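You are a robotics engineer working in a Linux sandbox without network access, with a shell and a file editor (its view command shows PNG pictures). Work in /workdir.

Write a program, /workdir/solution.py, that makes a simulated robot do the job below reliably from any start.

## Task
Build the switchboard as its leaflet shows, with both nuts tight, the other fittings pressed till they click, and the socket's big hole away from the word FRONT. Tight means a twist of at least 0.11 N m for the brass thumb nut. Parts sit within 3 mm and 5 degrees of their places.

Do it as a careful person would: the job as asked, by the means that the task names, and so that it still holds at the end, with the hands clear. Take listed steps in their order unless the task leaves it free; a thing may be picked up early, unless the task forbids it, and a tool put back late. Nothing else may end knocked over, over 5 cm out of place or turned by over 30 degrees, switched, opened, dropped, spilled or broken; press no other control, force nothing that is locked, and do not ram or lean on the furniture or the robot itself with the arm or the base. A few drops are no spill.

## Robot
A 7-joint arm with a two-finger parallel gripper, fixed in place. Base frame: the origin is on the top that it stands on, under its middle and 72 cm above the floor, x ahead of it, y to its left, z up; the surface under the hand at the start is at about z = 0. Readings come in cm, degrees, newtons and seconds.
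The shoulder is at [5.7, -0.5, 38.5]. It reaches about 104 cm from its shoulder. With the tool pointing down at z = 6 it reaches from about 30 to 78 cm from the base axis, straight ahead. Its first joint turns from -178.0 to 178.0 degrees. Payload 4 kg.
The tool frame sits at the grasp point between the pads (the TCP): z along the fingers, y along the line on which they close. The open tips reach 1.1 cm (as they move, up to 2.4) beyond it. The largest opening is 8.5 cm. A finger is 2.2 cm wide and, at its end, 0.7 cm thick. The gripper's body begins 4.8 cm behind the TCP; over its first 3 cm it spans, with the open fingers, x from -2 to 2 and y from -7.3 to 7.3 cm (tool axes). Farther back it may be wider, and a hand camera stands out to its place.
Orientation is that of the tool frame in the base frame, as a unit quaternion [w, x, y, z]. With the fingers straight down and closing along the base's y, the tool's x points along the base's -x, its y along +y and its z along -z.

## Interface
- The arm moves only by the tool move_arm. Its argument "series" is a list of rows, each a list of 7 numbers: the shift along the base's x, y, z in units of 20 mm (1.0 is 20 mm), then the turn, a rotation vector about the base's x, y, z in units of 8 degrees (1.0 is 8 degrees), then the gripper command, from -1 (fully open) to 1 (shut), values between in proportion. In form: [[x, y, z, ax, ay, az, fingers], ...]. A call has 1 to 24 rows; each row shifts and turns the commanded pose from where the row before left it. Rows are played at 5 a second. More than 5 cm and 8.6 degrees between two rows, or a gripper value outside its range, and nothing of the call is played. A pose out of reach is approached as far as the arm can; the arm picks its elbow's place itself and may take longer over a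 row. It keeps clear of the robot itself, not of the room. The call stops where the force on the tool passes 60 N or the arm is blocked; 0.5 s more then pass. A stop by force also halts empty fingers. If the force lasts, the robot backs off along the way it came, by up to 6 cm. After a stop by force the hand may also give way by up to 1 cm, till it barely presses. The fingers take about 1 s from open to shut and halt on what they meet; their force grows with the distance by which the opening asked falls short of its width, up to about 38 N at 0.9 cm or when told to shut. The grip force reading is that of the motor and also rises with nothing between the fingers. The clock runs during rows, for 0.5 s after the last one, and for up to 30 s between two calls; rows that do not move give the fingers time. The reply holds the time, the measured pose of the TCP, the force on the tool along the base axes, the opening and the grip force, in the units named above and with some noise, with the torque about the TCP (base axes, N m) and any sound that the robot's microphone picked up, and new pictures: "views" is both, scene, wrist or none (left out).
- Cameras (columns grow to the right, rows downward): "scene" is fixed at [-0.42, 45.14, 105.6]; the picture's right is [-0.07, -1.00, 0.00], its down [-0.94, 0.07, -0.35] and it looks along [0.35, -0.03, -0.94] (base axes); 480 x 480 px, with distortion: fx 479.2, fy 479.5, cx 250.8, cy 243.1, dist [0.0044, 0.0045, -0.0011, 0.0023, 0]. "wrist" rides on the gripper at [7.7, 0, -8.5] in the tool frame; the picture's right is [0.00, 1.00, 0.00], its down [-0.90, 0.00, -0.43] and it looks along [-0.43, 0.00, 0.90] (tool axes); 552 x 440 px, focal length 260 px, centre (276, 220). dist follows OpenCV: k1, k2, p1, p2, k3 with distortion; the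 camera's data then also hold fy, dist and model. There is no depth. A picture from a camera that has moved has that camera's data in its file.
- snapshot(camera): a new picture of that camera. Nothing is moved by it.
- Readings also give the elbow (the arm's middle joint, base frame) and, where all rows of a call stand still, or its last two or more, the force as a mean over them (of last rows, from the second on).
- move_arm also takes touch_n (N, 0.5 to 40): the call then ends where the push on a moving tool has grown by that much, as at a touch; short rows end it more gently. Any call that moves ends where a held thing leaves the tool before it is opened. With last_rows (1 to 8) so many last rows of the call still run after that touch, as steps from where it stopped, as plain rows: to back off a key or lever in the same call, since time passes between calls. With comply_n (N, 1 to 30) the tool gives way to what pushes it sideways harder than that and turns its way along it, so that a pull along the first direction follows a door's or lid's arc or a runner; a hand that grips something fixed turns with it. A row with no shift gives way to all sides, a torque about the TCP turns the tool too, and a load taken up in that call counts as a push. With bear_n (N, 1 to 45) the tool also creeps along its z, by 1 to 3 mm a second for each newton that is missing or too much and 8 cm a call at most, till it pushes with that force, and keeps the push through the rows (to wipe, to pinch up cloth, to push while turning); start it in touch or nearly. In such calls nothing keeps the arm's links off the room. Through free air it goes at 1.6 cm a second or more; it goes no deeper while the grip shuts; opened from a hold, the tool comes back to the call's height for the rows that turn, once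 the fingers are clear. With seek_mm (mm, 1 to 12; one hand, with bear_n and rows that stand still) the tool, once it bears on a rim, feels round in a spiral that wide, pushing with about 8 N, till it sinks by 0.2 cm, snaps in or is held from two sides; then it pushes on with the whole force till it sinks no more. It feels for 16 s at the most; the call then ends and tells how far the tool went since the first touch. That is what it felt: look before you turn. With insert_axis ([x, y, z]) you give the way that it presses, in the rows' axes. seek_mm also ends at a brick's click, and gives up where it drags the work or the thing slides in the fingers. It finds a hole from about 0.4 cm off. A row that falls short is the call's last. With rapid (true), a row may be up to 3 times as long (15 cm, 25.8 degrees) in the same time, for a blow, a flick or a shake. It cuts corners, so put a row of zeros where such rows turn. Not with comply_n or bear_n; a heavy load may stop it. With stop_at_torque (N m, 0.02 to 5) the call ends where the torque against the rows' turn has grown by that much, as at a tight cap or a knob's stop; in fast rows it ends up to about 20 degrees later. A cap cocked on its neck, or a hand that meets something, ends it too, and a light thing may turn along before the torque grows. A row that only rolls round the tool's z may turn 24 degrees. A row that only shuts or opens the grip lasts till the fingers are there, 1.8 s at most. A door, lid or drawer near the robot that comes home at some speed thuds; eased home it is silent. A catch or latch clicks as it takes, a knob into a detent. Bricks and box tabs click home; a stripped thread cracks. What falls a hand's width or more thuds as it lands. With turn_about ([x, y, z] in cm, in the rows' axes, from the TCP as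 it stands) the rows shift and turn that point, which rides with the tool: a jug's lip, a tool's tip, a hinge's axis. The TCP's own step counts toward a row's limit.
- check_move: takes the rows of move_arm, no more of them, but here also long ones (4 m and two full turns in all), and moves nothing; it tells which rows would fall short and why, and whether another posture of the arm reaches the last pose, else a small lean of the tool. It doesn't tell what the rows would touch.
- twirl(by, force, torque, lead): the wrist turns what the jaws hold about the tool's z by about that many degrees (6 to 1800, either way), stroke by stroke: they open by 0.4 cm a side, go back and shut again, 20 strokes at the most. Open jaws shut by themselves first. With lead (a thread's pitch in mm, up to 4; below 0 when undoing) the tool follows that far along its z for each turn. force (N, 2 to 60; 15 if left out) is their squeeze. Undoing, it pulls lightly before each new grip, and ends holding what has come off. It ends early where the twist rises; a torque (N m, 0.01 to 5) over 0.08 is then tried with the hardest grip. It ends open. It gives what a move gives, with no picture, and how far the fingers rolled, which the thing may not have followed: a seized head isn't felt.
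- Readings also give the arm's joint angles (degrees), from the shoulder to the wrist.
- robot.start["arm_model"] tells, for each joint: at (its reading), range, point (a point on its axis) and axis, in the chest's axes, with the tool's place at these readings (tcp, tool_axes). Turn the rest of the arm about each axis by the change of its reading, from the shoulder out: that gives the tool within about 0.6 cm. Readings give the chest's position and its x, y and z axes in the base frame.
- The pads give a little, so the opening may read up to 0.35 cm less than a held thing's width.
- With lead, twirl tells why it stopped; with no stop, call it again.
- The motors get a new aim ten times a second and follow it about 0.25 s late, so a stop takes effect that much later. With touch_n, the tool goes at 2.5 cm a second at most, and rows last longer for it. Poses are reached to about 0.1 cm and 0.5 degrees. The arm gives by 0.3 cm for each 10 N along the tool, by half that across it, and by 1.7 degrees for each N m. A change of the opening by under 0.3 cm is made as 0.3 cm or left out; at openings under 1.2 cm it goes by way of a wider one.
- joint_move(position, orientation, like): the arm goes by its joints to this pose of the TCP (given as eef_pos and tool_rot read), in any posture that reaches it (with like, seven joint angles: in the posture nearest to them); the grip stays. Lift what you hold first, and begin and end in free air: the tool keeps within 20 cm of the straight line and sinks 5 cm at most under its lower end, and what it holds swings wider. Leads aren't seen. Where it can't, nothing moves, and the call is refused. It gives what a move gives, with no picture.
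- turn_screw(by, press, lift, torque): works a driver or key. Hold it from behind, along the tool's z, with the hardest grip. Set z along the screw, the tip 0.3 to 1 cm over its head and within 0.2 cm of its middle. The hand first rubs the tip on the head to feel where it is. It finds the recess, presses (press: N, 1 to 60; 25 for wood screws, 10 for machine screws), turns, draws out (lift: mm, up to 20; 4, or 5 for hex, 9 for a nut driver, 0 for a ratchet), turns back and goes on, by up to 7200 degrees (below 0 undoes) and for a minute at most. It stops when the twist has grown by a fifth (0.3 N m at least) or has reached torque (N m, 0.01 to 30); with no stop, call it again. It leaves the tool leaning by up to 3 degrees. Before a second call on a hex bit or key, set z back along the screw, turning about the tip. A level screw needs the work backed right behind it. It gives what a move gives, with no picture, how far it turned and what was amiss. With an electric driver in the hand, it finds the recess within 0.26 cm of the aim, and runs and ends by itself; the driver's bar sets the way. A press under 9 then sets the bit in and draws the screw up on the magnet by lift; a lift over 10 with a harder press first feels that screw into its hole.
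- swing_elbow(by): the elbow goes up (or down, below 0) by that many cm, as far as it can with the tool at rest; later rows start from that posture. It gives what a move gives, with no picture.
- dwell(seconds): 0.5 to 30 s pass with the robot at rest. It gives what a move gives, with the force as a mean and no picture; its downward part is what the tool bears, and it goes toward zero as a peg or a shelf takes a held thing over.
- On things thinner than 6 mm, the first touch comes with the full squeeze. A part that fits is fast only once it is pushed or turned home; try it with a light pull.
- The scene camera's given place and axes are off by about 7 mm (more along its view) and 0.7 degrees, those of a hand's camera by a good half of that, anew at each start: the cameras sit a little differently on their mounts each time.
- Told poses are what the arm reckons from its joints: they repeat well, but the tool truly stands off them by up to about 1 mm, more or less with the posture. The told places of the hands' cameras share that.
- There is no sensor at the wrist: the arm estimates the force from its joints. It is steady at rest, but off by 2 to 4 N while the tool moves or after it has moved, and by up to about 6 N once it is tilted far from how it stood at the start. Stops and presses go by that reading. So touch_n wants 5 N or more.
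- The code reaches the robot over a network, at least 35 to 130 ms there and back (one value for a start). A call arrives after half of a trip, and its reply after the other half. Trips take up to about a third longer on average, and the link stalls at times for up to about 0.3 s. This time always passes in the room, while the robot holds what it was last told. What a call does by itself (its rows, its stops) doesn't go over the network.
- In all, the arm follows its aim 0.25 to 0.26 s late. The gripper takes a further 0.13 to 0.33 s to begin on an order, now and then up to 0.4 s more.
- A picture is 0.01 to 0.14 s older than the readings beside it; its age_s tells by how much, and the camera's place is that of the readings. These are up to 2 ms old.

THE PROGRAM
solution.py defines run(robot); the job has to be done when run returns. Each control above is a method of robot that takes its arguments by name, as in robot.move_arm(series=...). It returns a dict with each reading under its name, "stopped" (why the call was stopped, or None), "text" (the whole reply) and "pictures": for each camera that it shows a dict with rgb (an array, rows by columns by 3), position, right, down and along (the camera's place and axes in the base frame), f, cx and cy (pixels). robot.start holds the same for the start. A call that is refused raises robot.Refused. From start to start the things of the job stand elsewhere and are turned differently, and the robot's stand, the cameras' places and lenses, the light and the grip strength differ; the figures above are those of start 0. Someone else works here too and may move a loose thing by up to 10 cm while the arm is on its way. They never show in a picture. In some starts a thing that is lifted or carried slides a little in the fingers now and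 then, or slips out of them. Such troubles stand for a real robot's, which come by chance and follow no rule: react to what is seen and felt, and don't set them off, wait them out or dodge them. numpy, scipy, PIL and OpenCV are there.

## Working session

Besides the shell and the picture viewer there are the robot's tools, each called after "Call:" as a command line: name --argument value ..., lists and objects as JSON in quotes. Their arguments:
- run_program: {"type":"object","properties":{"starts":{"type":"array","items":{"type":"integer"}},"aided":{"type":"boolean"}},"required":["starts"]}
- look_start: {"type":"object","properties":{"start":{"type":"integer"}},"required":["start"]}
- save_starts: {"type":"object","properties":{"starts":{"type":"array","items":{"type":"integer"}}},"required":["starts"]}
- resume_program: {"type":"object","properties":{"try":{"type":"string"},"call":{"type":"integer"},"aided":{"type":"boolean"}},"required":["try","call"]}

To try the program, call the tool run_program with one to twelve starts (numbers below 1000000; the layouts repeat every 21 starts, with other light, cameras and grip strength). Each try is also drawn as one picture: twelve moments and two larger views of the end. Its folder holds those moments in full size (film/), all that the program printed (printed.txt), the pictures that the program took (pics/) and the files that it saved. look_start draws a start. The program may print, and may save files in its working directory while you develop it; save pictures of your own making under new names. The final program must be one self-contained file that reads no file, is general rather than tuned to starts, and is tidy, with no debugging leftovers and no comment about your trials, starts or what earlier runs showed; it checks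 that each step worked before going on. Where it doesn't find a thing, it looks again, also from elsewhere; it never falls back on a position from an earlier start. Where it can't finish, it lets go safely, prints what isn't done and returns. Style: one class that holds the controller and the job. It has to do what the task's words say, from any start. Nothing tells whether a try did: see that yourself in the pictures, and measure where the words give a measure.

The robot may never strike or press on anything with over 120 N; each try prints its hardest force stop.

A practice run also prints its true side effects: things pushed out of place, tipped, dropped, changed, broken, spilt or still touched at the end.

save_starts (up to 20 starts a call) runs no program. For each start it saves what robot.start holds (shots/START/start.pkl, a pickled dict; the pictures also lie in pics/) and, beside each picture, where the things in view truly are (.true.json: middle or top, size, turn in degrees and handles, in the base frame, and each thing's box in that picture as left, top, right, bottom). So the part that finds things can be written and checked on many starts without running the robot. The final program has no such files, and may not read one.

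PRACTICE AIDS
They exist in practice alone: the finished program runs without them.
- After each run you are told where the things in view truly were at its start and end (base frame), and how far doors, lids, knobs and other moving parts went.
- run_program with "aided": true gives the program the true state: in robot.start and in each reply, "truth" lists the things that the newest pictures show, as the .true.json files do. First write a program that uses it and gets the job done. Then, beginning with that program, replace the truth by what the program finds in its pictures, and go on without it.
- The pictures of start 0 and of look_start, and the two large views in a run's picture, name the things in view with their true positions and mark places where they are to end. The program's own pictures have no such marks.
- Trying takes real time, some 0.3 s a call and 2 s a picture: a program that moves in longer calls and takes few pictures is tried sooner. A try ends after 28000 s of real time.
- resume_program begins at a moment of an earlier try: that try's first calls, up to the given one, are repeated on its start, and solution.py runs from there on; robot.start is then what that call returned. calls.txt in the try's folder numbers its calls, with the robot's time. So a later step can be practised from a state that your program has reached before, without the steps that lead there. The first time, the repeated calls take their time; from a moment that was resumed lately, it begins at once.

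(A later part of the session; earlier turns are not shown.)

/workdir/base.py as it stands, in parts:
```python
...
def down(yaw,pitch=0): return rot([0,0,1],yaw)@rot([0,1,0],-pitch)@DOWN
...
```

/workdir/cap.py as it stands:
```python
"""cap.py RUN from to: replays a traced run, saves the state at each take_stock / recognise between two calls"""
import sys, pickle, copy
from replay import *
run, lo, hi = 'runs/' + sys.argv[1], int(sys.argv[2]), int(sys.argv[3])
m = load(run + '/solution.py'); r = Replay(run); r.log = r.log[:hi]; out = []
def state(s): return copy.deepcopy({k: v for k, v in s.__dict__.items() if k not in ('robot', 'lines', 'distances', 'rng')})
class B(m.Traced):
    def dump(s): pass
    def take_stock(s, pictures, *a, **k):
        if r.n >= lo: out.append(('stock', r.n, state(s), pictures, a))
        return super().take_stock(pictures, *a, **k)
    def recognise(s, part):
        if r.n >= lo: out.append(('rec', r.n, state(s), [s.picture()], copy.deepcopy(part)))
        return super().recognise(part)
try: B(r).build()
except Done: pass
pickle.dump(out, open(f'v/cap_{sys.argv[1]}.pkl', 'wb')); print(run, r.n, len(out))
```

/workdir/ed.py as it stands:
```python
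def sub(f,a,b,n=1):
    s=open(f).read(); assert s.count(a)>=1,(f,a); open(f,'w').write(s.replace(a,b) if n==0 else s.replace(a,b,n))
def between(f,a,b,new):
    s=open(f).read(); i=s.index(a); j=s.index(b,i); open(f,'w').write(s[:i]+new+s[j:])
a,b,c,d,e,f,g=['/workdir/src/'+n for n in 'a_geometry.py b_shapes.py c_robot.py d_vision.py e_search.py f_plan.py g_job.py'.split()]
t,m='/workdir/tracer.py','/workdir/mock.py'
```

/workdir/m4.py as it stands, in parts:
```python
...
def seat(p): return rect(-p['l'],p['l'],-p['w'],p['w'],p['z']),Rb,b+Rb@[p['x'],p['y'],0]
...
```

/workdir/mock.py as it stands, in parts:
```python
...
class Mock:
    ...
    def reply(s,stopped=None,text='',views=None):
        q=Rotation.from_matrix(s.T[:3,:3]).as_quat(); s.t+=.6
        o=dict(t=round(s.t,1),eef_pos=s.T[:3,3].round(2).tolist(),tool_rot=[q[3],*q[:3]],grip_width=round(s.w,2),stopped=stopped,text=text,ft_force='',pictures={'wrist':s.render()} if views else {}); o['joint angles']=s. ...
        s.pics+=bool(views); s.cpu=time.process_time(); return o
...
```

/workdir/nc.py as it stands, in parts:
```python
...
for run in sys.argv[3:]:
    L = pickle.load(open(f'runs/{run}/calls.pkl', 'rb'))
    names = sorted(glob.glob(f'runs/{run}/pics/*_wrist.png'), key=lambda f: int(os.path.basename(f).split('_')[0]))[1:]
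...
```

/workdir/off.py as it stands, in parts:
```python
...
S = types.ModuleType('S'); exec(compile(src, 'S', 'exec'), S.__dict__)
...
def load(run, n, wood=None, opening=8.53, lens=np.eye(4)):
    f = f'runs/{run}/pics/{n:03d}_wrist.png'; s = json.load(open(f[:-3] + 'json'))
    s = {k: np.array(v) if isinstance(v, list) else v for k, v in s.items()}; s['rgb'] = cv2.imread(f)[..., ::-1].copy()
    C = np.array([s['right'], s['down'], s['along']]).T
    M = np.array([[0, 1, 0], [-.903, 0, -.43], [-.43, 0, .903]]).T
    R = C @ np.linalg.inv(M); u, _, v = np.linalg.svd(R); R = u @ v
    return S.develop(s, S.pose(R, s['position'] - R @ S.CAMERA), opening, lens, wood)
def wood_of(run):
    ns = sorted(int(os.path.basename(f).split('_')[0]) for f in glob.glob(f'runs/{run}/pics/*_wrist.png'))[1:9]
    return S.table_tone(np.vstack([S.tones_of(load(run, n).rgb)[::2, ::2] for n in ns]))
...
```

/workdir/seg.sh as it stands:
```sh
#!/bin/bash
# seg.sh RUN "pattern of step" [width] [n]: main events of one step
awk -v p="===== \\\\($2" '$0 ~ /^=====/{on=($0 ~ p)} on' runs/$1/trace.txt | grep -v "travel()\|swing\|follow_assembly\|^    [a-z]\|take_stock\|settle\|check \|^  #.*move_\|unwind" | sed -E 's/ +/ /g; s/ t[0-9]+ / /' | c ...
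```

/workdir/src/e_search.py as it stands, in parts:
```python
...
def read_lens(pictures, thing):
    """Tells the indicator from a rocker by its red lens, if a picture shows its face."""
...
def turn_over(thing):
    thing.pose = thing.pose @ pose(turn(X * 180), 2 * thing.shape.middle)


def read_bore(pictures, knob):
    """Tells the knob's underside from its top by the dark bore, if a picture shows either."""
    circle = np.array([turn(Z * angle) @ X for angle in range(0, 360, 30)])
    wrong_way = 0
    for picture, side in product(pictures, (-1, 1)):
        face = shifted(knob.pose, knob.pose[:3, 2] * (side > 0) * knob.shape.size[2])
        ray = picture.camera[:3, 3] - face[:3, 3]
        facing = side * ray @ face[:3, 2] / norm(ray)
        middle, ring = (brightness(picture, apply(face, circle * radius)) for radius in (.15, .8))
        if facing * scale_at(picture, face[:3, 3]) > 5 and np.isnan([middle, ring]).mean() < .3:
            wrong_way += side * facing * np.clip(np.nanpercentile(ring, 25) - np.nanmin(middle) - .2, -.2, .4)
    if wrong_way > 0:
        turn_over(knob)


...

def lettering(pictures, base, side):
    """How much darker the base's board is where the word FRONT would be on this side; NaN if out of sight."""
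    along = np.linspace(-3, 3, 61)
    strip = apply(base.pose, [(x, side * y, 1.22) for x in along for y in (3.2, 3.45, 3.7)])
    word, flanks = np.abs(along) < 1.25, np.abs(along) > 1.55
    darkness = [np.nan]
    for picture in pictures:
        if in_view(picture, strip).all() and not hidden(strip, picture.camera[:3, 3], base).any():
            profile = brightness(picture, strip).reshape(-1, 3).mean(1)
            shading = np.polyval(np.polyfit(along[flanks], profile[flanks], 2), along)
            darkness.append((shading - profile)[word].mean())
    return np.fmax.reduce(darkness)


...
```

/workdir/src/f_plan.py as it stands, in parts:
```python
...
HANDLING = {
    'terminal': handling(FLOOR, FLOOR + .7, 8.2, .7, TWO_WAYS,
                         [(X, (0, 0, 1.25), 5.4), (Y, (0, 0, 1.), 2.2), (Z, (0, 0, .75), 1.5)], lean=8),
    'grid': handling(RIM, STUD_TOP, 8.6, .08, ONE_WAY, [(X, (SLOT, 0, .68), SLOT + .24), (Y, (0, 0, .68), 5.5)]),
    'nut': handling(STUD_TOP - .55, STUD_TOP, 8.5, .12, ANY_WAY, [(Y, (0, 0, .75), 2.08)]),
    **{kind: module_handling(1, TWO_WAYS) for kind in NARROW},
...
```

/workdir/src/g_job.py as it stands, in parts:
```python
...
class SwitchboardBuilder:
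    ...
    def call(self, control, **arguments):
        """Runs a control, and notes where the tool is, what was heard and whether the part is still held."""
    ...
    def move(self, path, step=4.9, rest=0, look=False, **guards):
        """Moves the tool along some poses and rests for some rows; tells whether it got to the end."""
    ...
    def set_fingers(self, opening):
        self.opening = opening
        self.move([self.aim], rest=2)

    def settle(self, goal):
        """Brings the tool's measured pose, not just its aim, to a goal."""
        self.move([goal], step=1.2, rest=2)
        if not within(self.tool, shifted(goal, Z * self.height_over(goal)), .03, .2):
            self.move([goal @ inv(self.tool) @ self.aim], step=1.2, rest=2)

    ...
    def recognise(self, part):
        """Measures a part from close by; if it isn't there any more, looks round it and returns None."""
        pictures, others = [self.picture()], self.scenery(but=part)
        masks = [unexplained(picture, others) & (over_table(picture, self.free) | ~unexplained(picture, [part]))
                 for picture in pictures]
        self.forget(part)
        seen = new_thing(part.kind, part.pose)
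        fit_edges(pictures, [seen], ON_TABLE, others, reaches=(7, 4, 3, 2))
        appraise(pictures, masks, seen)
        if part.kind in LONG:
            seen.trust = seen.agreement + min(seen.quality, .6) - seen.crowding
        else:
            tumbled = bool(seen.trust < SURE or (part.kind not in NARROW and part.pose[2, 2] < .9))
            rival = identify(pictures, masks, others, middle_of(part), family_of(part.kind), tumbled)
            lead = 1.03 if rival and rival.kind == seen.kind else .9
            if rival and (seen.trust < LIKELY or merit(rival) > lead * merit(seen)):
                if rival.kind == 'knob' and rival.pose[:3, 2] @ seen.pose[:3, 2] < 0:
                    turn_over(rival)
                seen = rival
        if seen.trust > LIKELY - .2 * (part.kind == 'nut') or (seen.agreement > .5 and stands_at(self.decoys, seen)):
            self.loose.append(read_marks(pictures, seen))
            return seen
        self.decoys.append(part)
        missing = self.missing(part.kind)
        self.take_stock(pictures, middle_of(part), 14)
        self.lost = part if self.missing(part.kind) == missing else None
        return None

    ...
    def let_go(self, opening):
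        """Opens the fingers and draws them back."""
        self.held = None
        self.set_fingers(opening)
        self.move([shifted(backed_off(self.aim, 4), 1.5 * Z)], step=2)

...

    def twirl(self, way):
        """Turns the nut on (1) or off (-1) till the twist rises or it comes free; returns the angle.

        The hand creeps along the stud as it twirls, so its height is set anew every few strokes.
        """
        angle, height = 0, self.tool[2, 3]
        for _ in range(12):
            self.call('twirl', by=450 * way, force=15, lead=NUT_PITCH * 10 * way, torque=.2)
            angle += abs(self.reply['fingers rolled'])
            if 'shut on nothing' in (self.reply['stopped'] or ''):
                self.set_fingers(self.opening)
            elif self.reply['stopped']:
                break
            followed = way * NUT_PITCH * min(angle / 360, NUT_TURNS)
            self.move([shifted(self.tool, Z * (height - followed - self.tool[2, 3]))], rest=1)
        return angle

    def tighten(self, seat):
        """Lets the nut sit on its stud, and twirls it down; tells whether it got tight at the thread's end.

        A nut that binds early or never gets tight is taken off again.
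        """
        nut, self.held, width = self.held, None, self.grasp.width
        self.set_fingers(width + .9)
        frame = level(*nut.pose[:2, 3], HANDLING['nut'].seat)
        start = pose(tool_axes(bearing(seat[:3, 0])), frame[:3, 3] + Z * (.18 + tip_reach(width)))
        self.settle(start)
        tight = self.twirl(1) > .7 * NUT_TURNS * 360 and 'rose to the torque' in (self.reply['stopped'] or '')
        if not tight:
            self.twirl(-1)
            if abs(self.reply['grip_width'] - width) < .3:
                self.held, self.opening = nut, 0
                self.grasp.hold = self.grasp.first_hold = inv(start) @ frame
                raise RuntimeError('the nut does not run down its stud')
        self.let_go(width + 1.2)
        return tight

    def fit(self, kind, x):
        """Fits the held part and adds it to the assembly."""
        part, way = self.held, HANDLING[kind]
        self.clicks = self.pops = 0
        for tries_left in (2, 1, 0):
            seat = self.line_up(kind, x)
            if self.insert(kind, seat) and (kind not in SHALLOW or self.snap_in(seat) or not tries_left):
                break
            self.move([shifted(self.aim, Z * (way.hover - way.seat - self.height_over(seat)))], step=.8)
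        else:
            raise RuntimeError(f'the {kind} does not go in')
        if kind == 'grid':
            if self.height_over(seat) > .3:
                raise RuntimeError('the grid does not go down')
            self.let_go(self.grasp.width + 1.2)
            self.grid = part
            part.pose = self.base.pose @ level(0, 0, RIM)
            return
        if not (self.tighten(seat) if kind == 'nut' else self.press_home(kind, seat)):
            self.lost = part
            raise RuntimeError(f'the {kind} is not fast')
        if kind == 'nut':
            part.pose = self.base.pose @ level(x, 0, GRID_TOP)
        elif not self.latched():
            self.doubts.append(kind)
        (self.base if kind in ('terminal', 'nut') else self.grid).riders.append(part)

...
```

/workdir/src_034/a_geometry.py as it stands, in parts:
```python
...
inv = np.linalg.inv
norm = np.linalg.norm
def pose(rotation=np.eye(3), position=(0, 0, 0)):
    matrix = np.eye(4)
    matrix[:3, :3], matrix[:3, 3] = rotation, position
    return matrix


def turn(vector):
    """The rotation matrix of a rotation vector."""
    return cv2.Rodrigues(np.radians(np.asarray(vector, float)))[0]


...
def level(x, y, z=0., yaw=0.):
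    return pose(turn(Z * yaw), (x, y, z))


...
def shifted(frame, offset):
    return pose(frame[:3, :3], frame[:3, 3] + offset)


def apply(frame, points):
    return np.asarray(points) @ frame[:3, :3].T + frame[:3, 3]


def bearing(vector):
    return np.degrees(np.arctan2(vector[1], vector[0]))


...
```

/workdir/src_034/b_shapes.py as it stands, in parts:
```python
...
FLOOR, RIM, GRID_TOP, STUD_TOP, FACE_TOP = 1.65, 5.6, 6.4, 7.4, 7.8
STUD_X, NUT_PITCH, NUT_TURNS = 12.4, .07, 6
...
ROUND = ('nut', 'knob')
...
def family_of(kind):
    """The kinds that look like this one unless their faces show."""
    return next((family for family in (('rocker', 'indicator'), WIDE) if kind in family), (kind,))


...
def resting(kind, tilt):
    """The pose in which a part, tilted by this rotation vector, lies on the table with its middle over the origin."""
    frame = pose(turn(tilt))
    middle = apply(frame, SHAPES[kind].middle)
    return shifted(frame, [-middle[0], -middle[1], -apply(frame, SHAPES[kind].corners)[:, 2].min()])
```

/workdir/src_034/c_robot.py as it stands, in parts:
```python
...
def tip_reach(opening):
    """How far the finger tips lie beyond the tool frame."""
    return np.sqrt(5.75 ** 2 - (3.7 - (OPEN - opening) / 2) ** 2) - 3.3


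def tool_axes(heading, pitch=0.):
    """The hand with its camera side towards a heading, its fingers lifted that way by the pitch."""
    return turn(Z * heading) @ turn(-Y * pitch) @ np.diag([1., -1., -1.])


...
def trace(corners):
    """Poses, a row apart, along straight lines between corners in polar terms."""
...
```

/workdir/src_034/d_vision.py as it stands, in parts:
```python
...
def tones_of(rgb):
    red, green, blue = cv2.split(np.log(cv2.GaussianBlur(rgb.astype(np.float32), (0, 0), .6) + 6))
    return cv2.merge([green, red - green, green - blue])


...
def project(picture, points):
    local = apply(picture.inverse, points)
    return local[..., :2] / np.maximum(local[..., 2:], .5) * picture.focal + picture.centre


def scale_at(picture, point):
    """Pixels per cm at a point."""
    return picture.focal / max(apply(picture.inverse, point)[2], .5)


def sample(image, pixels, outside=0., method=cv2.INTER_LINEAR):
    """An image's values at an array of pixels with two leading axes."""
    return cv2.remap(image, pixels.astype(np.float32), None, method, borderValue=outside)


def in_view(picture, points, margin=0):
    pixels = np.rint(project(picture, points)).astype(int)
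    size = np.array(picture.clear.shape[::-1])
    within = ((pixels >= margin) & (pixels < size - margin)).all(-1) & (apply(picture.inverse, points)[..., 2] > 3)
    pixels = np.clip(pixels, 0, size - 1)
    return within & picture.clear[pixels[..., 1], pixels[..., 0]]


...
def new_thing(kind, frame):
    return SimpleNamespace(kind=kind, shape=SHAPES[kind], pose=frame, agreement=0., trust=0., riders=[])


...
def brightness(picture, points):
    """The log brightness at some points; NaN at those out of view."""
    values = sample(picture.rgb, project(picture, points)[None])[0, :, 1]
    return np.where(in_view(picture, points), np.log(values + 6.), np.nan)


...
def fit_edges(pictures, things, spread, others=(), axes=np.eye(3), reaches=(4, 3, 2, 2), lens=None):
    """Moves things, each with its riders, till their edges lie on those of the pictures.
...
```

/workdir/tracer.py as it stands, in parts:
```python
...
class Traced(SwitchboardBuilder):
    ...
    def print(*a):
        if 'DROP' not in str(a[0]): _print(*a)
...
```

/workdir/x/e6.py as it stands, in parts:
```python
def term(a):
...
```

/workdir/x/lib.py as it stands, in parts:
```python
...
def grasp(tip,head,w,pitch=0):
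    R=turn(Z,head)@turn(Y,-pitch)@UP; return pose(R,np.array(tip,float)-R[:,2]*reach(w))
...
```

```bash
cd /workdir && cat replay.py; (timeout 550 python3 cap.py 036_start161 235 340 2>&1 | tail -3) & (timeout 550 python3 cap.py 036_start166 60 150 2>&1 | tail -3; timeout 400 python3 cap.py 036_start162 728 905 2>&1 | tail -3) ; wait
```

```text
"""replay.py SOLFILE RUN...: replays logged runs, and saves the state at each measure_hold into RUN/holds.pkl"""
import sys, pickle, glob, json, copy, re, os, importlib.util, numpy as np, cv2
def load(path):
    spec = importlib.util.spec_from_file_location('sol', path); m = importlib.util.module_from_spec(spec); sys.modules['sol']=m; spec.loader.exec_module(m); return m
class Done(BaseException): pass
class Refused(Exception): pass
def pic(run, name):
    j = json.load(open(f'{run}/pics/{name}.json')); return j, cv2.imread(f'{run}/pics/{name}.png')[..., ::-1].copy()
class Replay:
    Refused = Refused
    def __init__(s, run):
        s.log = pickle.load(open(run + '/calls.pkl', 'rb')); s.n = 0; s.run = run
        s.names = [os.path.basename(f)[:-4] for f in sorted(glob.glob(run + '/pics/*_wrist.png'), key=lambda f: int(os.path.basename(f).split('_')[0]))][1:]
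        st = run.split('start')[-1]
        s.start = pickle.load(open(f'{run}/start.pkl' if os.path.exists(f'{run}/start.pkl') else f'shots/{st}/start.pkl', 'rb'))
    def __getattr__(s, name):
        def f(**k):
            if s.n >= len(s.log): raise Done
            nm, kk, o = s.log[s.n]; s.n += 1
            if nm != name: print('diverged at', s.n, nm, name); raise Done
            if 'wrist' in o.get('pictures', {}):
                s.last = s.names.pop(0); o['pictures']['wrist']['rgb'] = pic(s.run, s.last)[1]
            return o
        return f
if __name__ == '__main__':
    m = load(sys.argv[1])
    for run in sys.argv[2:]:
        r = Replay(run); out = []
        class B(m.SwitchboardBuilder):
            def measure_hold(s, picture):
                d = dict(run=run, name=r.last, shot=picture.shot, tool=s.tool, opening=s.reply['grip_width'], lens=s.lens, wood=s.wood, kind=s.held.kind,
                         prior=s.grasp.hold.copy(), width=s.grasp.width, truth=s.reply.get('truth'), base=s.base.pose.copy(), step=s.steps[0])
                ok = super().measure_hold(picture); d['post'] = s.grasp.hold.copy(); out.append(d); return ok
            def recognise(s, part):
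                seen = super().recognise(part)
                if seen:
                    P = s.picture(); recs.append(dict(run=run, name=r.last, shot=P.shot, tool=s.tool, opening=s.reply['grip_width'], lens=s.lens, wood=s.wood, kind=seen.kind, pose=seen.pose.copy(), truth=s.reply.get('truth')))
                return seen
        recs = []
        try: B(r).build()
        except Done: pass
        pickle.dump(out, open(run + '/holds.pkl', 'wb')); pickle.dump(recs, open(run + '/recs.pkl', 'wb')); print(run, len(out), r.n, len(r.log))
Setback: the grid is not in sight.
runs/036_start166 150 16
Setback: the grid does not go down.
Setback: the nut is not in sight.
runs/036_start161 340 8
FAILED ('rocker', -9.4)
Setback: the knob is not in sight.
runs/036_start162 905 30
```

```bash
cd /workdir && ./seg.sh 036_start163 "'terminal" 190 60; ./seg.sh 033_start140 "'terminal" 190 40
```

```text
===== ('terminal', 0) t=39.1
#14 plan_grasp() -> grasp[ 69. 70. 3. -11. -21. -26.] fin0 p24 sk0 w2.2 c110 
#17 recognise() -> terminal[40.79 74.75 0.75] y42.6 up1.00 ag0.77 tr1.28 
#17 plan_grasp() -> grasp[ 69. 70. 3. -11. -21. -27.] fin0 p24 sk0 w2.2 c106 
#22 take() -> True w2.21 [-0.49 0. 2.92] rot[23.3 -0. -0. ]
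#22 plan_set_down(0) -> P[56.98 19.07 2.87][-19. -15. -51.] 
!! #24 travel: the terminal slipped out of the fingers
#28 search(terminal, 0) -> None 
#28 plan_grasp() -> grasp[25. 40. 3. -0. 0. 38.] fin1 p0 sk0 w5.4 c3 
#30 recognise() -> terminal[42.73 16.8 0.75] y152.4 up1.00 ag0.73 tr1.23 
#30 plan_grasp() -> grasp[25. 40. 3. -0. 0. 38.] fin1 p0 sk0 w5.4 c2 
#35 take() -> True w5.41 [-0.02 -0. 2.72] rot[ 0. -0. -0.]
DROP terminal row 6/12 at [8.19 7.09 8.92]
!! #37 travel: DROP
#42 search(terminal, 0) -> None 
#42 plan_grasp() -> grasp[46. 61. 2. -8. 32. 13.] fin0 p-33 sk0 w5.4 c224 
#44 recognise() -> None 
#48 search(terminal, 0) -> None 
#48 plan_grasp() -> grasp[45. 61. 2. -6. 32. 11.] fin0 p-33 sk0 w5.4 c227 
#50 recognise() -> None 
#54 search(terminal, 0) -> None 
#54 plan_grasp() -> grasp[45. 61. 2. -6. 32. 11.] fin0 p-33 sk0 w5.4 c227 
#56 recognise() -> terminal[38.65 27.15 0.75] y166.6 up-1.00 ag0.52 tr0.59 
#56 plan_grasp() -> grasp[ 50. 57. 2. -15. 30. 27.] fin0 p-33 sk0 w5.4 c223 
#62 take() -> False w6.14 
#62 plan_grasp() -> grasp[ 50. 57. 2. -15. 30. 27.] fin0 p-33 sk0 w5.4 c222 
#64 recognise() -> terminal[38.78 27.23 2.7 ] y166.0 up-0.00 ag0.89 tr1.42 
#64 plan_grasp() -> grasp[ 62. 32. 4. -30. -14. 116.] fin0 p-33 sk12 w2.2 c144 
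#64 plan_grasp() -> grasp[ 62. 32. 4. -30. -14. 116.] fin0 p-33 sk12 w2.2 c144 
#67 plan_grasp() -> grasp[40. 43. 4. -0. -0. 36.] fin0 p0 sk0 w1.5 c203 
#69 recognise() -> terminal[38.81 27.27 2.7 ] y165.4 up-0.00 ag0.79 tr1.31 
#69 plan_grasp() -> grasp[40. 43. 4. -0. -0. 36.] fin0 p0 sk0 w1.5 c203 
#74 take() -> True w1.54 [-0. 0.75 1.66] rot[ -0. -57.3 -0. ]
#74 plan_set_down(0) -> P[57.68 18.81 4.36][ 0. -0. 50.] 
#79 plan_grasp() -> grasp[ 40. 41. 4. -37. -21. 120.] fin0 p-42 sk0 w2.2 c124 
#81 recognise() -> terminal[57.88 18.85 2.7 ] y-16.3 up0.00 ag0.88 tr1.28 
#81 plan_grasp() -> grasp[20. 55. 4. -0. -0. 54.] fin0 p0 sk0 w1.5 c203 
#86 search(terminal, 0) -> None 
#86 plan_grasp() -> grasp[20. 55. 4. -0. -0. 52.] fin0 p0 sk0 w1.5 c203 
#88 recognise() -> terminal[57.62 18.84 2.7 ] y-21.1 up0.00 ag0.78 tr1.21 
#88 plan_grasp() -> grasp[20. 55. 4. -0. -0. 49.] fin0 p0 sk0 w1.5 c201 
#93 take() -> True w1.47 [-0. -0.75 1.71] rot[ 0. 57.3 0. ]
#93 plan_set_down(0) -> P[46.79 19.02 4.41][ -0. -0. -35.] 
#98 plan_grasp() -> grasp[ 2. 38. 4. 32. -7. -102.] fin0 p-33 sk0 w2.2 c132 
#100 recognise() -> terminal[46.74 19.07 2.7 ] y79.3 up0.00 ag0.88 tr1.47 
#100 plan_grasp() -> grasp[ 40. 57. 4. -21. 25. 40.] fin0 p-33 sk0 w2.2 c132 
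#100 plan_grasp() -> grasp[ 40. 57. 4. -21. 25. 40.] fin0 p-33 sk0 w2.2 c132 
#103 recognise() -> terminal[46.67 19.17 2.7 ] y-100.4 up0.00 ag0.78 tr1.36 
#103 plan_grasp() -> grasp[ -4. 37. 4. 42. -5. -97.] fin0 p-42 sk0 w2.2 c133 
#103 plan_grasp() -> grasp[ -4. 37. 4. 42. -5. -97.] fin0 p-42 sk0 w2.2 c133 
#106 recognise() -> terminal[46.72 19.08 2.7 ] y78.9 up0.00 ag0.92 tr1.42 
#106 plan_grasp() -> grasp[ 40. 57. 4. -21. 26. 39.] fin0 p-33 sk0 w2.2 c132 
#106 plan_grasp() -> grasp[ 40. 57. 4. -21. 26. 39.] fin0 p-33 sk0 w2.2 c132 
#109 recognise() -> terminal[46.68 19.25 2.7 ] y-102.5 up0.00 ag0.76 tr1.35 
#109 plan_grasp() -> grasp[ 3. 37. 4. 32. -9. -105.] fin0 p-33 sk0 w2.2 c130 
#109 plan_grasp() -> grasp[ 3. 37. 4. 32. -9. -105.] fin0 p-33 sk0 w2.2 c130 
#112 recognise() -> terminal[46.74 19.1 2.7 ] y80.2 up0.00 ag0.82 tr1.41 
#112 plan_grasp() -> grasp[ 40. 57. 4. -21. 25. 40.] fin0 p-33 sk0 w2.2 c130 
#112 plan_grasp() -> grasp[ 40. 57. 4. -21. 25. 40.] fin0 p-33 sk0 w2.2 c130 
#115 recognise() -> terminal[46.68 19.24 2.7 ] y-101.4 up0.00 ag0.76 tr1.35 
===== ('terminal', 0) t=38.5
#13 plan_grasp() -> grasp[ 79. 67. 3. 0. -0. -115.] fin1 p0 sk0 w5.4 c4 
#16 recognise() -> terminal[18.32 65.45 0.75] y54.7 up1.00 ag0.74 tr1.32 
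#16 plan_grasp() -> grasp[ 79. 67. 3. 0. -0. -115.] fin1 p0 sk0 w5.4 c3 
#21 take() -> True w5.39 [0.05 0. 2.83] rot[-0. -0. -0.]
DROP terminal row 5/11 at [-9.79 -4.81 8.96]
!! #23 travel: test drop of the terminal
#28 search(terminal, 0) -> None 
#28 plan_grasp() -> grasp[ 96. 64. 2. -28. 17. 58.] fin0 p-33 sk-12 w5.4 c135 
#30 recognise() -> terminal[15.09 56.34 1.1 ] y-13.8 up0.00 ag0.83 tr1.41 
#30 plan_grasp() -> grasp[80. 57. 2. 0. 0. 86.] fin0 p0 sk0 w5.4 c203 
#30 plan_grasp() -> grasp[80. 57. 2. 0. 0. 86.] fin0 p0 sk0 w5.4 c203 
#32 recognise() -> terminal[15.1 56.33 1.09] y-13.0 up0.00 ag0.67 tr1.20 
#32 plan_grasp() -> grasp[80. 57. 2. 0. 0. 87.] fin0 p0 sk0 w5.4 c201 
#37 take() -> True w5.39 [ 1.32 -0. 1.28] rot[-57.3 -0. -0. ]
#37 plan_set_down(0) -> P[ 6.56 39.9 2.38][ 0. -0. 81.] 
#43 plan_grasp() -> grasp[ 56. 43. 2. 46. 21. 114.] fin0 p50 sk0 w5.4 c121 
#45 recognise() -> terminal[ 6.07 39.87 1.1 ] y169.1 up0.00 ag0.67 tr1.21 
#45 plan_grasp() -> grasp[91. 40. 2. -0. -0. 78.] fin0 p0 sk0 w5.4 c203 
#45 plan_grasp() -> grasp[91. 40. 2. -0. -0. 78.] fin0 p0 sk0 w5.4 c203 
#48 recognise() -> terminal[ 6.06 39.89 1.1 ] y-10.5 up0.00 ag0.69 tr1.26 
#48 plan_grasp() -> grasp[ 55. 43. 2. 46. 21. 114.] fin0 p50 sk0 w5.4 c121 
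#48 plan_grasp() -> grasp[ 55. 43. 2. 46. 21. 114.] fin0 p50 sk0 w5.4 c121 
#50 recognise() -> terminal[ 6.1 39.85 1.1 ] y169.9 up0.00 ag0.67 tr1.22 
#50 plan_grasp() -> grasp[91. 40. 2. 0. 0. 79.] fin0 p0 sk0 w5.4 c203 
#50 plan_grasp() -> grasp[91. 40. 2. 0. 0. 79.] fin0 p0 sk0 w5.4 c203 
#52 recognise() -> terminal[ 6.05 39.87 1.1 ] y-10.8 up0.00 ag0.75 tr1.33 
#52 plan_grasp() -> grasp[ 55. 43. 2. 46. 20. 114.] fin0 p50 sk0 w5.4 c121 
#52 plan_grasp() -> grasp[ 55. 43. 2. 46. 20. 114.] fin0 p50 sk0 w5.4 c121 
#54 recognise() -> terminal[ 6.09 39.9 1.1 ] y169.3 up0.00 ag0.61 tr1.17 
#54 plan_grasp() -> grasp[91. 40. 2. 0. 0. 79.] fin0 p0 sk0 w5.4 c203 
#58 search(terminal, 0) -> None 
#58 plan_grasp() -> grasp[91. 40. 2. -0. -0. 79.] fin0 p0 sk0 w5.4 c202 
#60 recognise() -> terminal[ 6.04 39.88 1.1 ] y-10.8 up-0.00 ag0.72 tr1.31 
#60 plan_grasp() -> grasp[ 55. 43. 2. 46. 20. 114.] fin0 p50 sk0 w5.4 c121 
#60 plan_grasp() -> grasp[ 55. 43. 2. 46. 20. 114.] fin0 p50 sk0 w5.4 c121 
#62 recognise() -> terminal[ 6.07 39.89 1.1 ] y169.3 up0.00 ag0.59 tr1.15 
#62 plan_grasp() -> grasp[91. 40. 2. 0. 0. 79.] fin0 p0 sk0 w5.4 c203 
#62 plan_grasp() -> grasp[91. 40. 2. 0. 0. 79.] fin0 p0 sk0 w5.4 c203 
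#65 recognise() -> terminal[ 6.04 39.91 1.1 ] y-10.8 up-0.00 ag0.81 tr1.39 
```

```bash
cd /workdir && cat > tm.py <<'E'
"""crops of the terminal at each recognise in traced runs"""
import sys, pickle, glob, os, re, numpy as np, cv2
from off import *
out=[]; recs=[]
for run in sys.argv[1:]:
    L = pickle.load(open(f'runs/{run}/calls.pkl', 'rb'))
    names = sorted(glob.glob(f'runs/{run}/pics/*_wrist.png'), key=lambda f: int(os.path.basename(f).split('_')[0]))[1:]
    tr=open(f'runs/{run}/trace.txt').read()
    R={int(m[1]):m for m in re.finditer(r'#(\d+) t\d+ recognise\(\) -> terminal\[(.*?)\] y(\S+) up(\S+)',tr)}
    for n, (_, k, o) in enumerate(L, 1):
        if 'wrist' not in o.get('pictures', {}): continue
        f = names.pop(0); s = o['pictures']['wrist']
        if n not in R: continue
        m=R[n]; p=np.array(m[2].split(),float)
        if float(m[4])>.9: continue
        t=[t for t in o.get('truth') or [] if 'terminal' in t['name']]
        d_=p-s['position']; z=d_@s['along']; u, v = d_ @ s['right'] / z * s['f'] + s['cx'], d_ @ s['down'] / z * s['f'] + s['cy']; h = 260 / z * 3.6
        im = cv2.warpAffine(cv2.imread(f), np.array([[100 / h, 0, 100 - u * 100 / h], [0, 100 / h, 100 - v * 100 / h]]), (200, 200), flags=cv2.INTER_CUBIC)
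        cv2.putText(im, f"{run[-3:]} {n} y{m[3]} t{t and t[0].get('tilt')}", (3, 12), 0, .42, (0, 255, 0), 1); out.append(im)
        if t and len(out)<3: print(t[0])
print(len(out))
out=out[::max(1,len(out)//24)][:28]; out += [np.zeros_like(out[0])] * (-len(out) % 7)
cv2.imwrite('v/a.png', np.vstack([np.hstack(out[i:i + 7]) for i in range(0, len(out), 7)]))
E
python3 tm.py $(cd runs; ls -d 033_* 036_*)
```

```text
{'name': 'terminal block', 'centre': [15.2, 56.5, 1.1], 'size': [5.4, 2.2, 1.5], 'yaw': 77.0, 'tilt': 90, 'foot_top_z': [0.0, 2.2]}
{'name': 'terminal block', 'centre': [15.2, 56.5, 1.1], 'size': [5.4, 2.2, 1.5], 'yaw': 77.0, 'tilt': 90, 'foot_top_z': [0.0, 2.2]}
62
```

View /workdir/v/a.png

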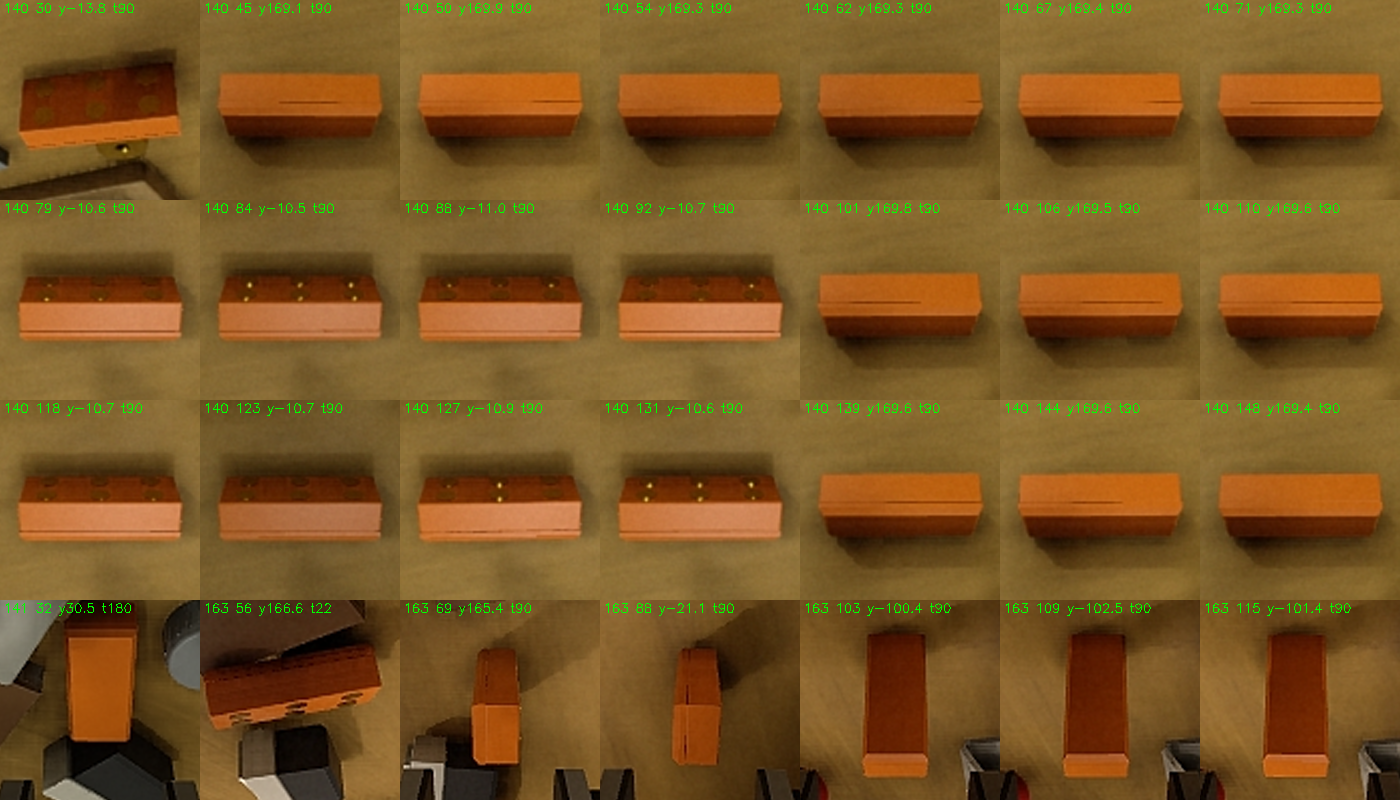

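```bash
cd /workdir && cat > tm2.py <<'E'
import sys, pickle, glob, os, re, numpy as np, cv2
from off import *
recs=[]
for run in sys.argv[1:]:
    L = pickle.load(open(f'runs/{run}/calls.pkl', 'rb'))
    names = sorted(glob.glob(f'runs/{run}/pics/*_wrist.png'), key=lambda f: int(os.path.basename(f).split('_')[0]))[1:]
    tr=open(f'runs/{run}/trace.txt').read(); wood=wood_of(run)
    R={int(m[1]):m for m in re.finditer(r'#(\d+) t\d+ recognise\(\) -> terminal\[(.*?)\] y(\S+) up(\S+)',tr)}
    k2=0
    for n, (_, k, o) in enumerate(L, 1):
        if 'wrist' not in o.get('pictures', {}): continue
        f = names.pop(0)
        if n not in R: continue
        k2+=1
        if k2>14: continue
        m=R[n]; p=np.array(m[2].split(),float); y,up=float(m[3]),float(m[4])
        P=load(run,int(os.path.basename(f).split('_')[0]),wood,o['grip_width'])
        if abs(up)>.7: T=S.level(*p[:2],0,y)@S.resting('terminal',(0,0,0) if up>0 else (180,0,0))
        elif p[2]>2: T=S.level(*p[:2],0,y)@S.resting('terminal',(0,90,0))
        else: T=S.level(*p[:2],0,y+90)@S.resting('terminal',(90,0,0))
        t=S.new_thing('terminal',T); S.fit_edges([P],[t],(1,1,.2,.1,.1,5),reaches=(7,4,3,2))
        recs.append((run,n,P,t))
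pickle.dump(recs,open('v/term.pkl','wb'))
E
python3 tm2.py $(cd runs; ls -d 033_* 036_*) && cat > tm3.py <<'E'
from off import *
import pickle
for run,n,P,t in pickle.load(open('v/term.pkl','rb')):
    tones=S.tones_of(P.rgb)
    for side in (-1,1):
        face=S.shifted(t.pose,t.pose[:3,2]*(side>0)*1.5); ray=P.camera[:3,3]-face[:3,3]; facing=side*ray@face[:3,2]/S.norm(ray)
        if facing<=0: continue
        a,b=[S.sample(tones,S.project(P,S.apply(face,[(x+dx,y,0) for x in xs for y in (-.55,.55) for dx in (-.15,0,.15)]))[None])[0] for xs in ((-1.8,0,1.8),(-.9,.9))]
        print(run[-3:],n,f'up{t.pose[2,2]:.1f} side{side} res{facing*S.scale_at(P,face[:3,3]):.1f} f{facing:.2f} ag{t.agreement:.2f}',np.median(b,0)-np.median(a,0))
E
python3 tm3.py
```

```text
140 16 up1.0 side1 res12.9 f0.90 ag0.76 [-0.01  0.35 -0.26]
140 30 up-0.0 side-1 res11.7 f0.83 ag0.87 [-0.28  0.31 -0.43]
140 32 up-0.0 side-1 res5.5 f0.38 ag0.84 [0.04 0.18 0.01]
140 45 up0.0 side-1 res5.4 f0.38 ag0.61 [-0.04  0.03 -0.05]
140 48 up-0.0 side-1 res6.0 f0.42 ag0.84 [-0.07  0.22 -0.16]
140 50 up0.0 side-1 res5.5 f0.38 ag0.71 [ 0.04 -0.03  0.06]
140 52 up-0.0 side-1 res6.1 f0.42 ag0.88 [-0.02  0.16 -0.23]
140 54 up0.0 side-1 res5.4 f0.38 ag0.64 [ 0.   -0.01  0.08]
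140 60 up-0.0 side-1 res6.1 f0.43 ag0.78 [-0.13  0.22 -0.13]
140 62 up0.0 side-1 res5.4 f0.38 ag0.70 [ 0.1  -0.02 -0.  ]
140 65 up-0.0 side-1 res6.0 f0.42 ag0.87 [-0.12  0.27 -0.09]
140 67 up0.0 side-1 res5.3 f0.38 ag0.76 [-0.04 -0.    0.03]
140 69 up-0.0 side-1 res5.9 f0.42 ag0.83 [-0.01  0.18 -0.16]
140 71 up0.0 side-1 res5.3 f0.38 ag0.66 [-0.01  0.01  0.04]
141 17 up1.0 side1 res13.3 f0.95 ag0.77 [ 0.    0.33 -0.51]
141 32 up-1.0 side-1 res8.5 f0.63 ag0.70 [0.01 0.   0.06]
141 48 up0.0 side-1 res11.0 f0.86 ag0.62 [ 0.16 -0.01 -0.04]
141 51 up1.0 side1 res12.6 f0.94 ag0.76 [ 0.12  0.33 -0.26]
141 53 up1.0 side1 res11.4 f0.83 ag0.69 [-0.69  0.4  -0.07]
142 16 up1.0 side1 res14.0 f1.00 ag0.77 [-0.16  0.33 -0.5 ]
142 29 up1.0 side1 res11.8 f0.84 ag0.69 [ 0.07  0.35 -0.25]
142 43 up1.0 side1 res13.5 f0.96 ag0.77 [ 0.21  0.31 -0.27]
143 15 up1.0 side1 res12.7 f0.91 ag0.72 [-0.3   0.33 -0.51]
144 16 up1.0 side1 res9.2 f0.65 ag0.72 [ 0.17  0.28 -0.18]
144 30 up1.0 side1 res14.1 f0.99 ag0.77 [ 0.2   0.31 -0.25]
144 44 up1.0 side1 res11.9 f0.84 ag0.69 [ 0.04  0.31 -0.24]
145 17 up1.0 side1 res14.5 f1.00 ag0.77 [-0.15  0.33 -0.45]
145 30 up1.0 side1 res12.8 f0.91 ag0.78 [-0.28  0.34 -0.62]
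145 43 up1.0 side1 res11.9 f0.84 ag0.74 [-0.12  0.34 -0.43]
146 17 up1.0 side1 res12.8 f0.91 ag0.72 [ 0.05  0.31 -0.47]
147 18 up1.0 side1 res13.4 f0.96 ag0.78 [ 0.14  0.3  -0.38]
160 16 up1.0 side1 res13.1 f0.96 ag0.67 [-0.58  0.4  -0.13]
160 31 up1.0 side1 res12.4 f0.90 ag0.68 [-0.18  0.31 -0.44]
161 15 up1.0 side1 res12.7 f0.91 ag0.73 [ 0.05  0.32 -0.25]
161 29 up1.0 side1 res12.6 f0.90 ag0.69 [-0.47  0.41  0.26]
162 17 up1.0 side1 res13.6 f0.96 ag0.78 [ 0.01  0.3  -0.45]
162 31 up1.0 side1 res13.4 f0.96 ag0.75 [ 0.07  0.3  -0.49]
163 17 up1.0 side1 res13.8 f1.00 ag0.77 [-0.23  0.3  -0.59]
163 30 up1.0 side1 res12.5 f0.91 ag0.73 [ 0.11  0.33 -0.28]
163 56 up-1.0 side-1 res6.4 f0.49 ag0.60 [0.2  0.11 0.13]
163 81 up0.0 side-1 res12.6 f0.91 ag0.82 [-0.16  0.07 -0.12]
163 100 up0.0 side-1 res11.4 f0.83 ag0.92 [-0.11  0.27 -0.2 ]
163 103 up0.0 side-1 res11.5 f0.83 ag0.89 [ 0.03 -0.01  0.08]
163 106 up0.0 side-1 res12.5 f0.91 ag0.92 [-0.09  0.26 -0.32]
163 109 up0.0 side-1 res11.5 f0.83 ag0.76 [ 0.05 -0.02 -0.03]
163 112 up0.0 side-1 res11.5 f0.83 ag0.85 [-0.11  0.26 -0.24]
163 115 up0.0 side-1 res11.4 f0.83 ag0.74 [0.   0.   0.09]
163 121 up0.0 side-1 res11.4 f0.83 ag0.85 [-0.1   0.27 -0.35]
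164 16 up1.0 side1 res11.7 f0.84 ag0.71 [-0.12  0.36 -0.32]
164 35 up1.0 side1 res13.5 f0.96 ag0.77 [ 0.13  0.33 -0.35]
164 37 up1.0 side1 res11.9 f0.85 ag0.69 [ 0.    0.32 -0.47]
165 16 up1.0 side1 res9.1 f0.66 ag0.32 [ 0.12  0.12 -0.14]
165 28 up1.0 side1 res12.8 f0.91 ag0.43 [ 0.03 -0.25  0.4 ]
165 42 up1.0 side1 res12.8 f0.91 ag0.54 [-0.07 -0.23  0.23]
166 18 up1.0 side1 res14.3 f1.00 ag0.77 [-0.03  0.33 -0.4 ]
166 31 up1.0 side1 res14.2 f1.00 ag0.56 [ 0.06 -0.27  0.24]
166 45 up1.0 side1 res12.7 f0.90 ag0.34 [-0. -0. -0.]
167 17 up1.0 side1 res12.6 f0.91 ag0.70 [ 0.06  0.32 -0.49]
167 31 up1.0 side1 res11.6 f0.84 ag0.74 [-0.13  0.34 -0.5 ]
```

```bash
cd /workdir && cat > tm3.py <<'E'
from off import *
import pickle
A=[]
for run,n,P,t in pickle.load(open('v/term.pkl','rb')):
    tones=S.tones_of(P.rgb)
    for side in (-1,1):
        face=S.shifted(t.pose,t.pose[:3,2]*(side>0)*1.5); ray=P.camera[:3,3]-face[:3,3]; facing=side*ray@face[:3,2]/S.norm(ray)
        if facing<=0: continue
        x=np.linspace(-2.25,2.25,31)
        r=S.sample(tones,S.project(P,S.apply(face,[[(a,y,0) for a in x] for y in (-.55,.55)])))[...,1].mean(0)
        A.append(f'{run[-3:]}/{n}:{abs(2*((r-r.mean())*np.exp(2j*np.pi*x/1.8)).mean()):.2f}')
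print(' '.join(A))
E
python3 tm3.py
```

```text
140/16:0.19 140/30:0.17 140/32:0.10 140/45:0.01 140/48:0.12 140/50:0.01 140/52:0.10 140/54:0.01 140/60:0.12 140/62:0.00 140/65:0.13 140/67:0.00 140/69:0.09 140/71:0.01 141/17:0.18 141/32:0.06 141/48:0.01 141/51:0.18 141/53:0.20 142/16:0.19 142/29:0.18 142/43:0.16 143/15:0.18 144/16:0.14 144/30:0.17 144/44:0.16 145/17:0.18 145/30:0.19 145/43:0.18 146/17:0.17 147/18:0.16 160/16:0.21 160/31:0.17 161/15:0.17 161/29:0.22 162/17:0.16 162/31:0.16 163/17:0.17 163/30:0.17 163/56:0.02 163/81:0.03 163/100:0.14 163/103:0.02 163/106:0.15 163/109:0.02 163/112:0.15 163/115:0.00 163/121:0.14 164/16:0.20 164/35:0.18 164/37:0.17 165/16:0.05 165/28:0.16 165/42:0.14 166/18:0.18 166/31:0.16 166/45:0.00 167/17:0.17 167/31:0.19
```

```bash
cd /workdir && cat > e51.py <<'E'
from ed import *
between(e, 'def read_bore(', 'def lettering(', '''def bore_shows(picture, face):
    """The evidence that a face of the knob has the dark bore in its middle."""
    circle = np.array([turn(Z * angle) @ X for angle in range(0, 360, 30)])
    middle, ring = (brightness(picture, apply(face, circle * radius)) for radius in (.15, .8))
    if np.isnan([middle, ring]).mean() > .3:
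        return 0
    return np.clip(np.nanpercentile(ring, 25) - np.nanmin(middle) - .2, -.2, .4)


def screws_show(picture, face):
    """The evidence that a face of the terminal has the rows of screws, whose hue repeats along it."""
    along = np.linspace(-2.25, 2.25, 31)
    rows = apply(face, [[(x, y, 0) for x in along] for y in (-.55, .55)])
    if not in_view(picture, rows).all():
        return 0
    hue = sample(tones_of(picture.rgb), project(picture, rows))[..., 1].mean(0)
    return 2 * abs(((hue - hue.mean()) * np.exp(2j * np.pi * along / 1.8)).mean()) - .06


def read_ends(pictures, part):
    """Tells the top of the knob or the terminal from its underside, if a picture shows either."""
    wrong_way = 0
    for picture, side in product(pictures, (-1, 1)):
        face = shifted(part.pose, part.pose[:3, 2] * (side > 0) * part.shape.size[2])
        ray = picture.camera[:3, 3] - face[:3, 3]
        facing = side * ray @ face[:3, 2] / norm(ray)
        if facing * scale_at(picture, face[:3, 3]) > 5:
            underside = bore_shows(picture, face) if part.kind == 'knob' else -screws_show(picture, face)
            wrong_way += side * facing * underside
    if wrong_way > 0:
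        turn_over(part)


def read_marks(pictures, thing):
    """Settles what a part's outline leaves open."""
    if thing.kind in ('knob', 'terminal'):
        read_ends(pictures, thing)
    elif thing.kind in family_of('rocker'):
        read_lens(pictures, thing)
    return thing


''')
sub(g, "if rival.kind == 'knob' and rival", "if rival.kind in ('terminal', *ROUND) and rival")
between(g, '    def twirl(self, way):', '    def fit(self', '''    def twirl(self, way):
        """Turns the nut on (1) or off (-1) till the twist rises or it comes free; returns the angle.

        The hand creeps along the stud as it twirls, so its height is set anew every few strokes.
        """
        angle, first = 0, self.tool[2, 3]
        limits = np.array([GRID_TOP + .2, HANDLING['nut'].seat]) + tip_reach(self.grasp.width)
        for _ in range(8):
            self.call('twirl', by=450 * way, force=15, lead=NUT_PITCH * 10 * way, torque=.2)
            angle += abs(self.reply['fingers rolled'])
            if 'nothing' in (self.reply['stopped'] or ''):
                self.set_fingers(self.opening)
            elif self.reply['stopped']:
                break
            height = np.clip(first - way * NUT_PITCH * angle / 360, *limits)
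            self.move([shifted(self.tool, Z * (height - self.tool[2, 3]))], rest=1)
        return angle

    def tighten(self, seat):
        """Lets the nut sit on its stud, and twirls it down; tells whether it got tight at the thread's end.

        A nut that binds early or never gets tight is taken off again; one that only spins is upside down.
        """
        nut, self.held, width = self.held, None, self.grasp.width
        self.set_fingers(width + .9)
        nut.pose = level(*nut.pose[:2, 3], HANDLING['nut'].seat)
        start = pose(tool_axes(bearing(seat[:3, 0])), nut.pose[:3, 3] + Z * (.05 + tip_reach(width)))
        self.settle(start)
        turned = self.twirl(1) / 360
        tight = turned > .7 * NUT_TURNS and 'rose to the torque' in (self.reply['stopped'] or '')
        if not tight:
            if turned - self.twirl(-1) / 360 > NUT_TURNS:
                turn_over(nut)
            if abs(self.reply['grip_width'] - width) < .3:
                self.held, self.opening = nut, 0
                self.grasp.hold = self.grasp.first_hold = inv(start) @ nut.pose
                raise RuntimeError('the nut does not run down its stud')
        self.let_go(width + 1.2)
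        return tight

''')
E
PYTHONPATH=. python3 e51.py; grep -h "twirl" runs/036_*/trace.txt | sed -E 's/^ +#[0-9]+ twirl \{\} z[0-9.]+ F\[[^]]*\] w[0-9.]+//; s/[0-9.-]+/N/g' | sort | uniq -c | sort -rn | cut -c1-260; python3 - <<'E'
import pickle,glob,collections,re
C=collections.Counter()
for f in glob.glob('/workdir/runs/03[3-6]*/calls.pkl'):
    for n,k,o in pickle.load(open(f,'rb')):
        if n=='twirl': C[k['by']>0, re.sub(r'[0-9.]+','N',o['stopped'] or '')]+=1
for k,v in C.items(): print(v,k)
E
```

```text
     83  fingers rolled: N | strokes: N
      9  fingers rolled: N | strokes: N | stopped: the twist at the wrist rose to the torque asked for
      4  fingers rolled: N | strokes: N | stopped: the jaws are shut, and hold nothing
      4  fingers rolled: N | strokes: N | stopped: it has come off its thread and is still held
      2  fingers rolled: N | strokes: N | stopped: the grip shut on nothing
2 (True, 'the jaws are shut, and hold nothing')
2 (False, 'the jaws are shut, and hold nothing')
2 (True, 'the grip shut on nothing')
85 (True, '')
10 (True, 'the twist at the wrist rose to the torque asked for')
4 (False, 'it has come off its thread and is still held')
```

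```bash
cd /workdir && for r in 160 161 162 164 165 166 167; do grep -n "twirl" runs/036_start$r/trace.txt | sed -E 's/F\[[^]]*\]//; s/fingers rolled: //; s/twirl \{\}//; s/ +/ /g' | awk '{printf "%s %s %s %s;", $2,$3,$4,$5}' | cut -c1-900; echo; done | head -20
```

```text
#107 z9.73 w0.0 0.0;#108 z9.73 w0.0 0.0;#252 z8.92 w0.0 270.0;#255 z9.13 w0.0 0.0;#256 z9.13 w0.0 0.0;

#228 z9.44 w3.15 450.0;#230 z9.31 w2.97 450.0;#232 z9.36 w2.97 450.0;#234 z9.2 w2.97 450.0;#236 z9.19 w2.97 380.0;

#194 z9.37 w3.2 450.0;#196 z9.22 w3.2 450.0;#198 z9.32 w3.17 450.0;#200 z9.15 w3.17 450.0;#202 z9.01 w3.17 362.0;#236 z9.26 w2.95 450.0;#238 z9.24 w2.95 450.0;#240 z9.1 w2.95 450.0;#242 z9.12 w2.95 450.0;#244 z9.0 w3.02 366.0;

#125 z9.33 w2.96 450.0;#127 z9.26 w2.96 450.0;#129 z9.13 w2.96 450.0;#131 z9.02 w2.96 450.0;#133 z9.07 w2.96 375.0;#167 z9.73 w0.0 150.0;#170 z9.43 w2.96 450.0;#172 z9.31 w2.96 450.0;#174 z9.2 w2.96 450.0;#176 z9.11 w2.96 450.0;#178 z9.05 w2.96 450.0;#180 z9.1 w2.96 450.0;#182 z9.08 w2.96 450.0;#184 z9.0 w2.96 450.0;#186 z9.03 w2.96 450.0;#188 z9.12 w2.96 450.0;#190 z9.1 w2.96 450.0;#192 z9.6 w1.92 -310.0;#217 z9.43 w2.96 450.0;#219 z9.29 w2.96 450.0;#221 z9.37 w2.96 450.0;#223 z9.19 w2.96 450.0;#225 z9.17 w2.96 450.0;#227 z8.96 w2.96 450.0;#229 z8.99 w2.96 450.0;#231 z9.04 w2.96 450.0;#233 z9.05 w2.96 450.0;#235 z9.09 w2.96 450.0;#237 z9.11 w2.96 450.0;#239 z9.09 w2.96 450.0;#241 z9.48 w1.92 -310.0;

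#131 z9.42 w2.97 450.0;#133 z9.35 w2.97 450.0;#135 z9.09 w2.97 450.0;#137 z9.15 w2.97 450.0;#139 z9.08 w2.97 337.0;#174 z9.36 w3.17 450.0;#176 z9.22 w3.17 450.0;#178 z9.17 w3.17 450.0;#180 z9.17 w3.17 450.0;#182 z9.12 w2.97 365.0;


#111 z9.45 w3.0 450.0;#113 z9.48 w2.96 450.0;#115 z9.36 w2.96 450.0;#117 z9.25 w2.96 450.0;#119 z9.23 w2.96 450.0;#121 z9.17 w2.96 450.0;#123 z9.23 w2.96 450.0;#125 z9.17 w2.96 450.0;#127 z9.26 w2.96 450.0;#129 z9.19 w2.96 450.0;#131 z9.2 w2.96 450.0;#133 z9.22 w2.96 450.0;#135 z9.57 w1.92 -310.0;#158 z9.4 w2.96 450.0;#160 z9.37 w2.96 450.0;#162 z9.24 w2.96 450.0;#164 z9.18 w2.96 450.0;#166 z9.04 w2.96 450.0;#168 z9.04 w2.96 450.0;#170 z8.99 w2.96 450.0;#172 z9.02 w2.96 450.0;#174 z9.06 w2.96 450.0;#176 z8.98 w2.96 450.0;#178 z9.07 w2.96 450.0;#180 z9.12 w2.96 450.0;#182 z9.47 w1.92 -300.0;#215 z9.32 w2.96 450.0;#217 z9.3 w2.96 450.0;#219 z9.11 w2.96 450.0;#221 z9.14 w2.96 450.0;#223 z9.12 w2.96 356.0;
```

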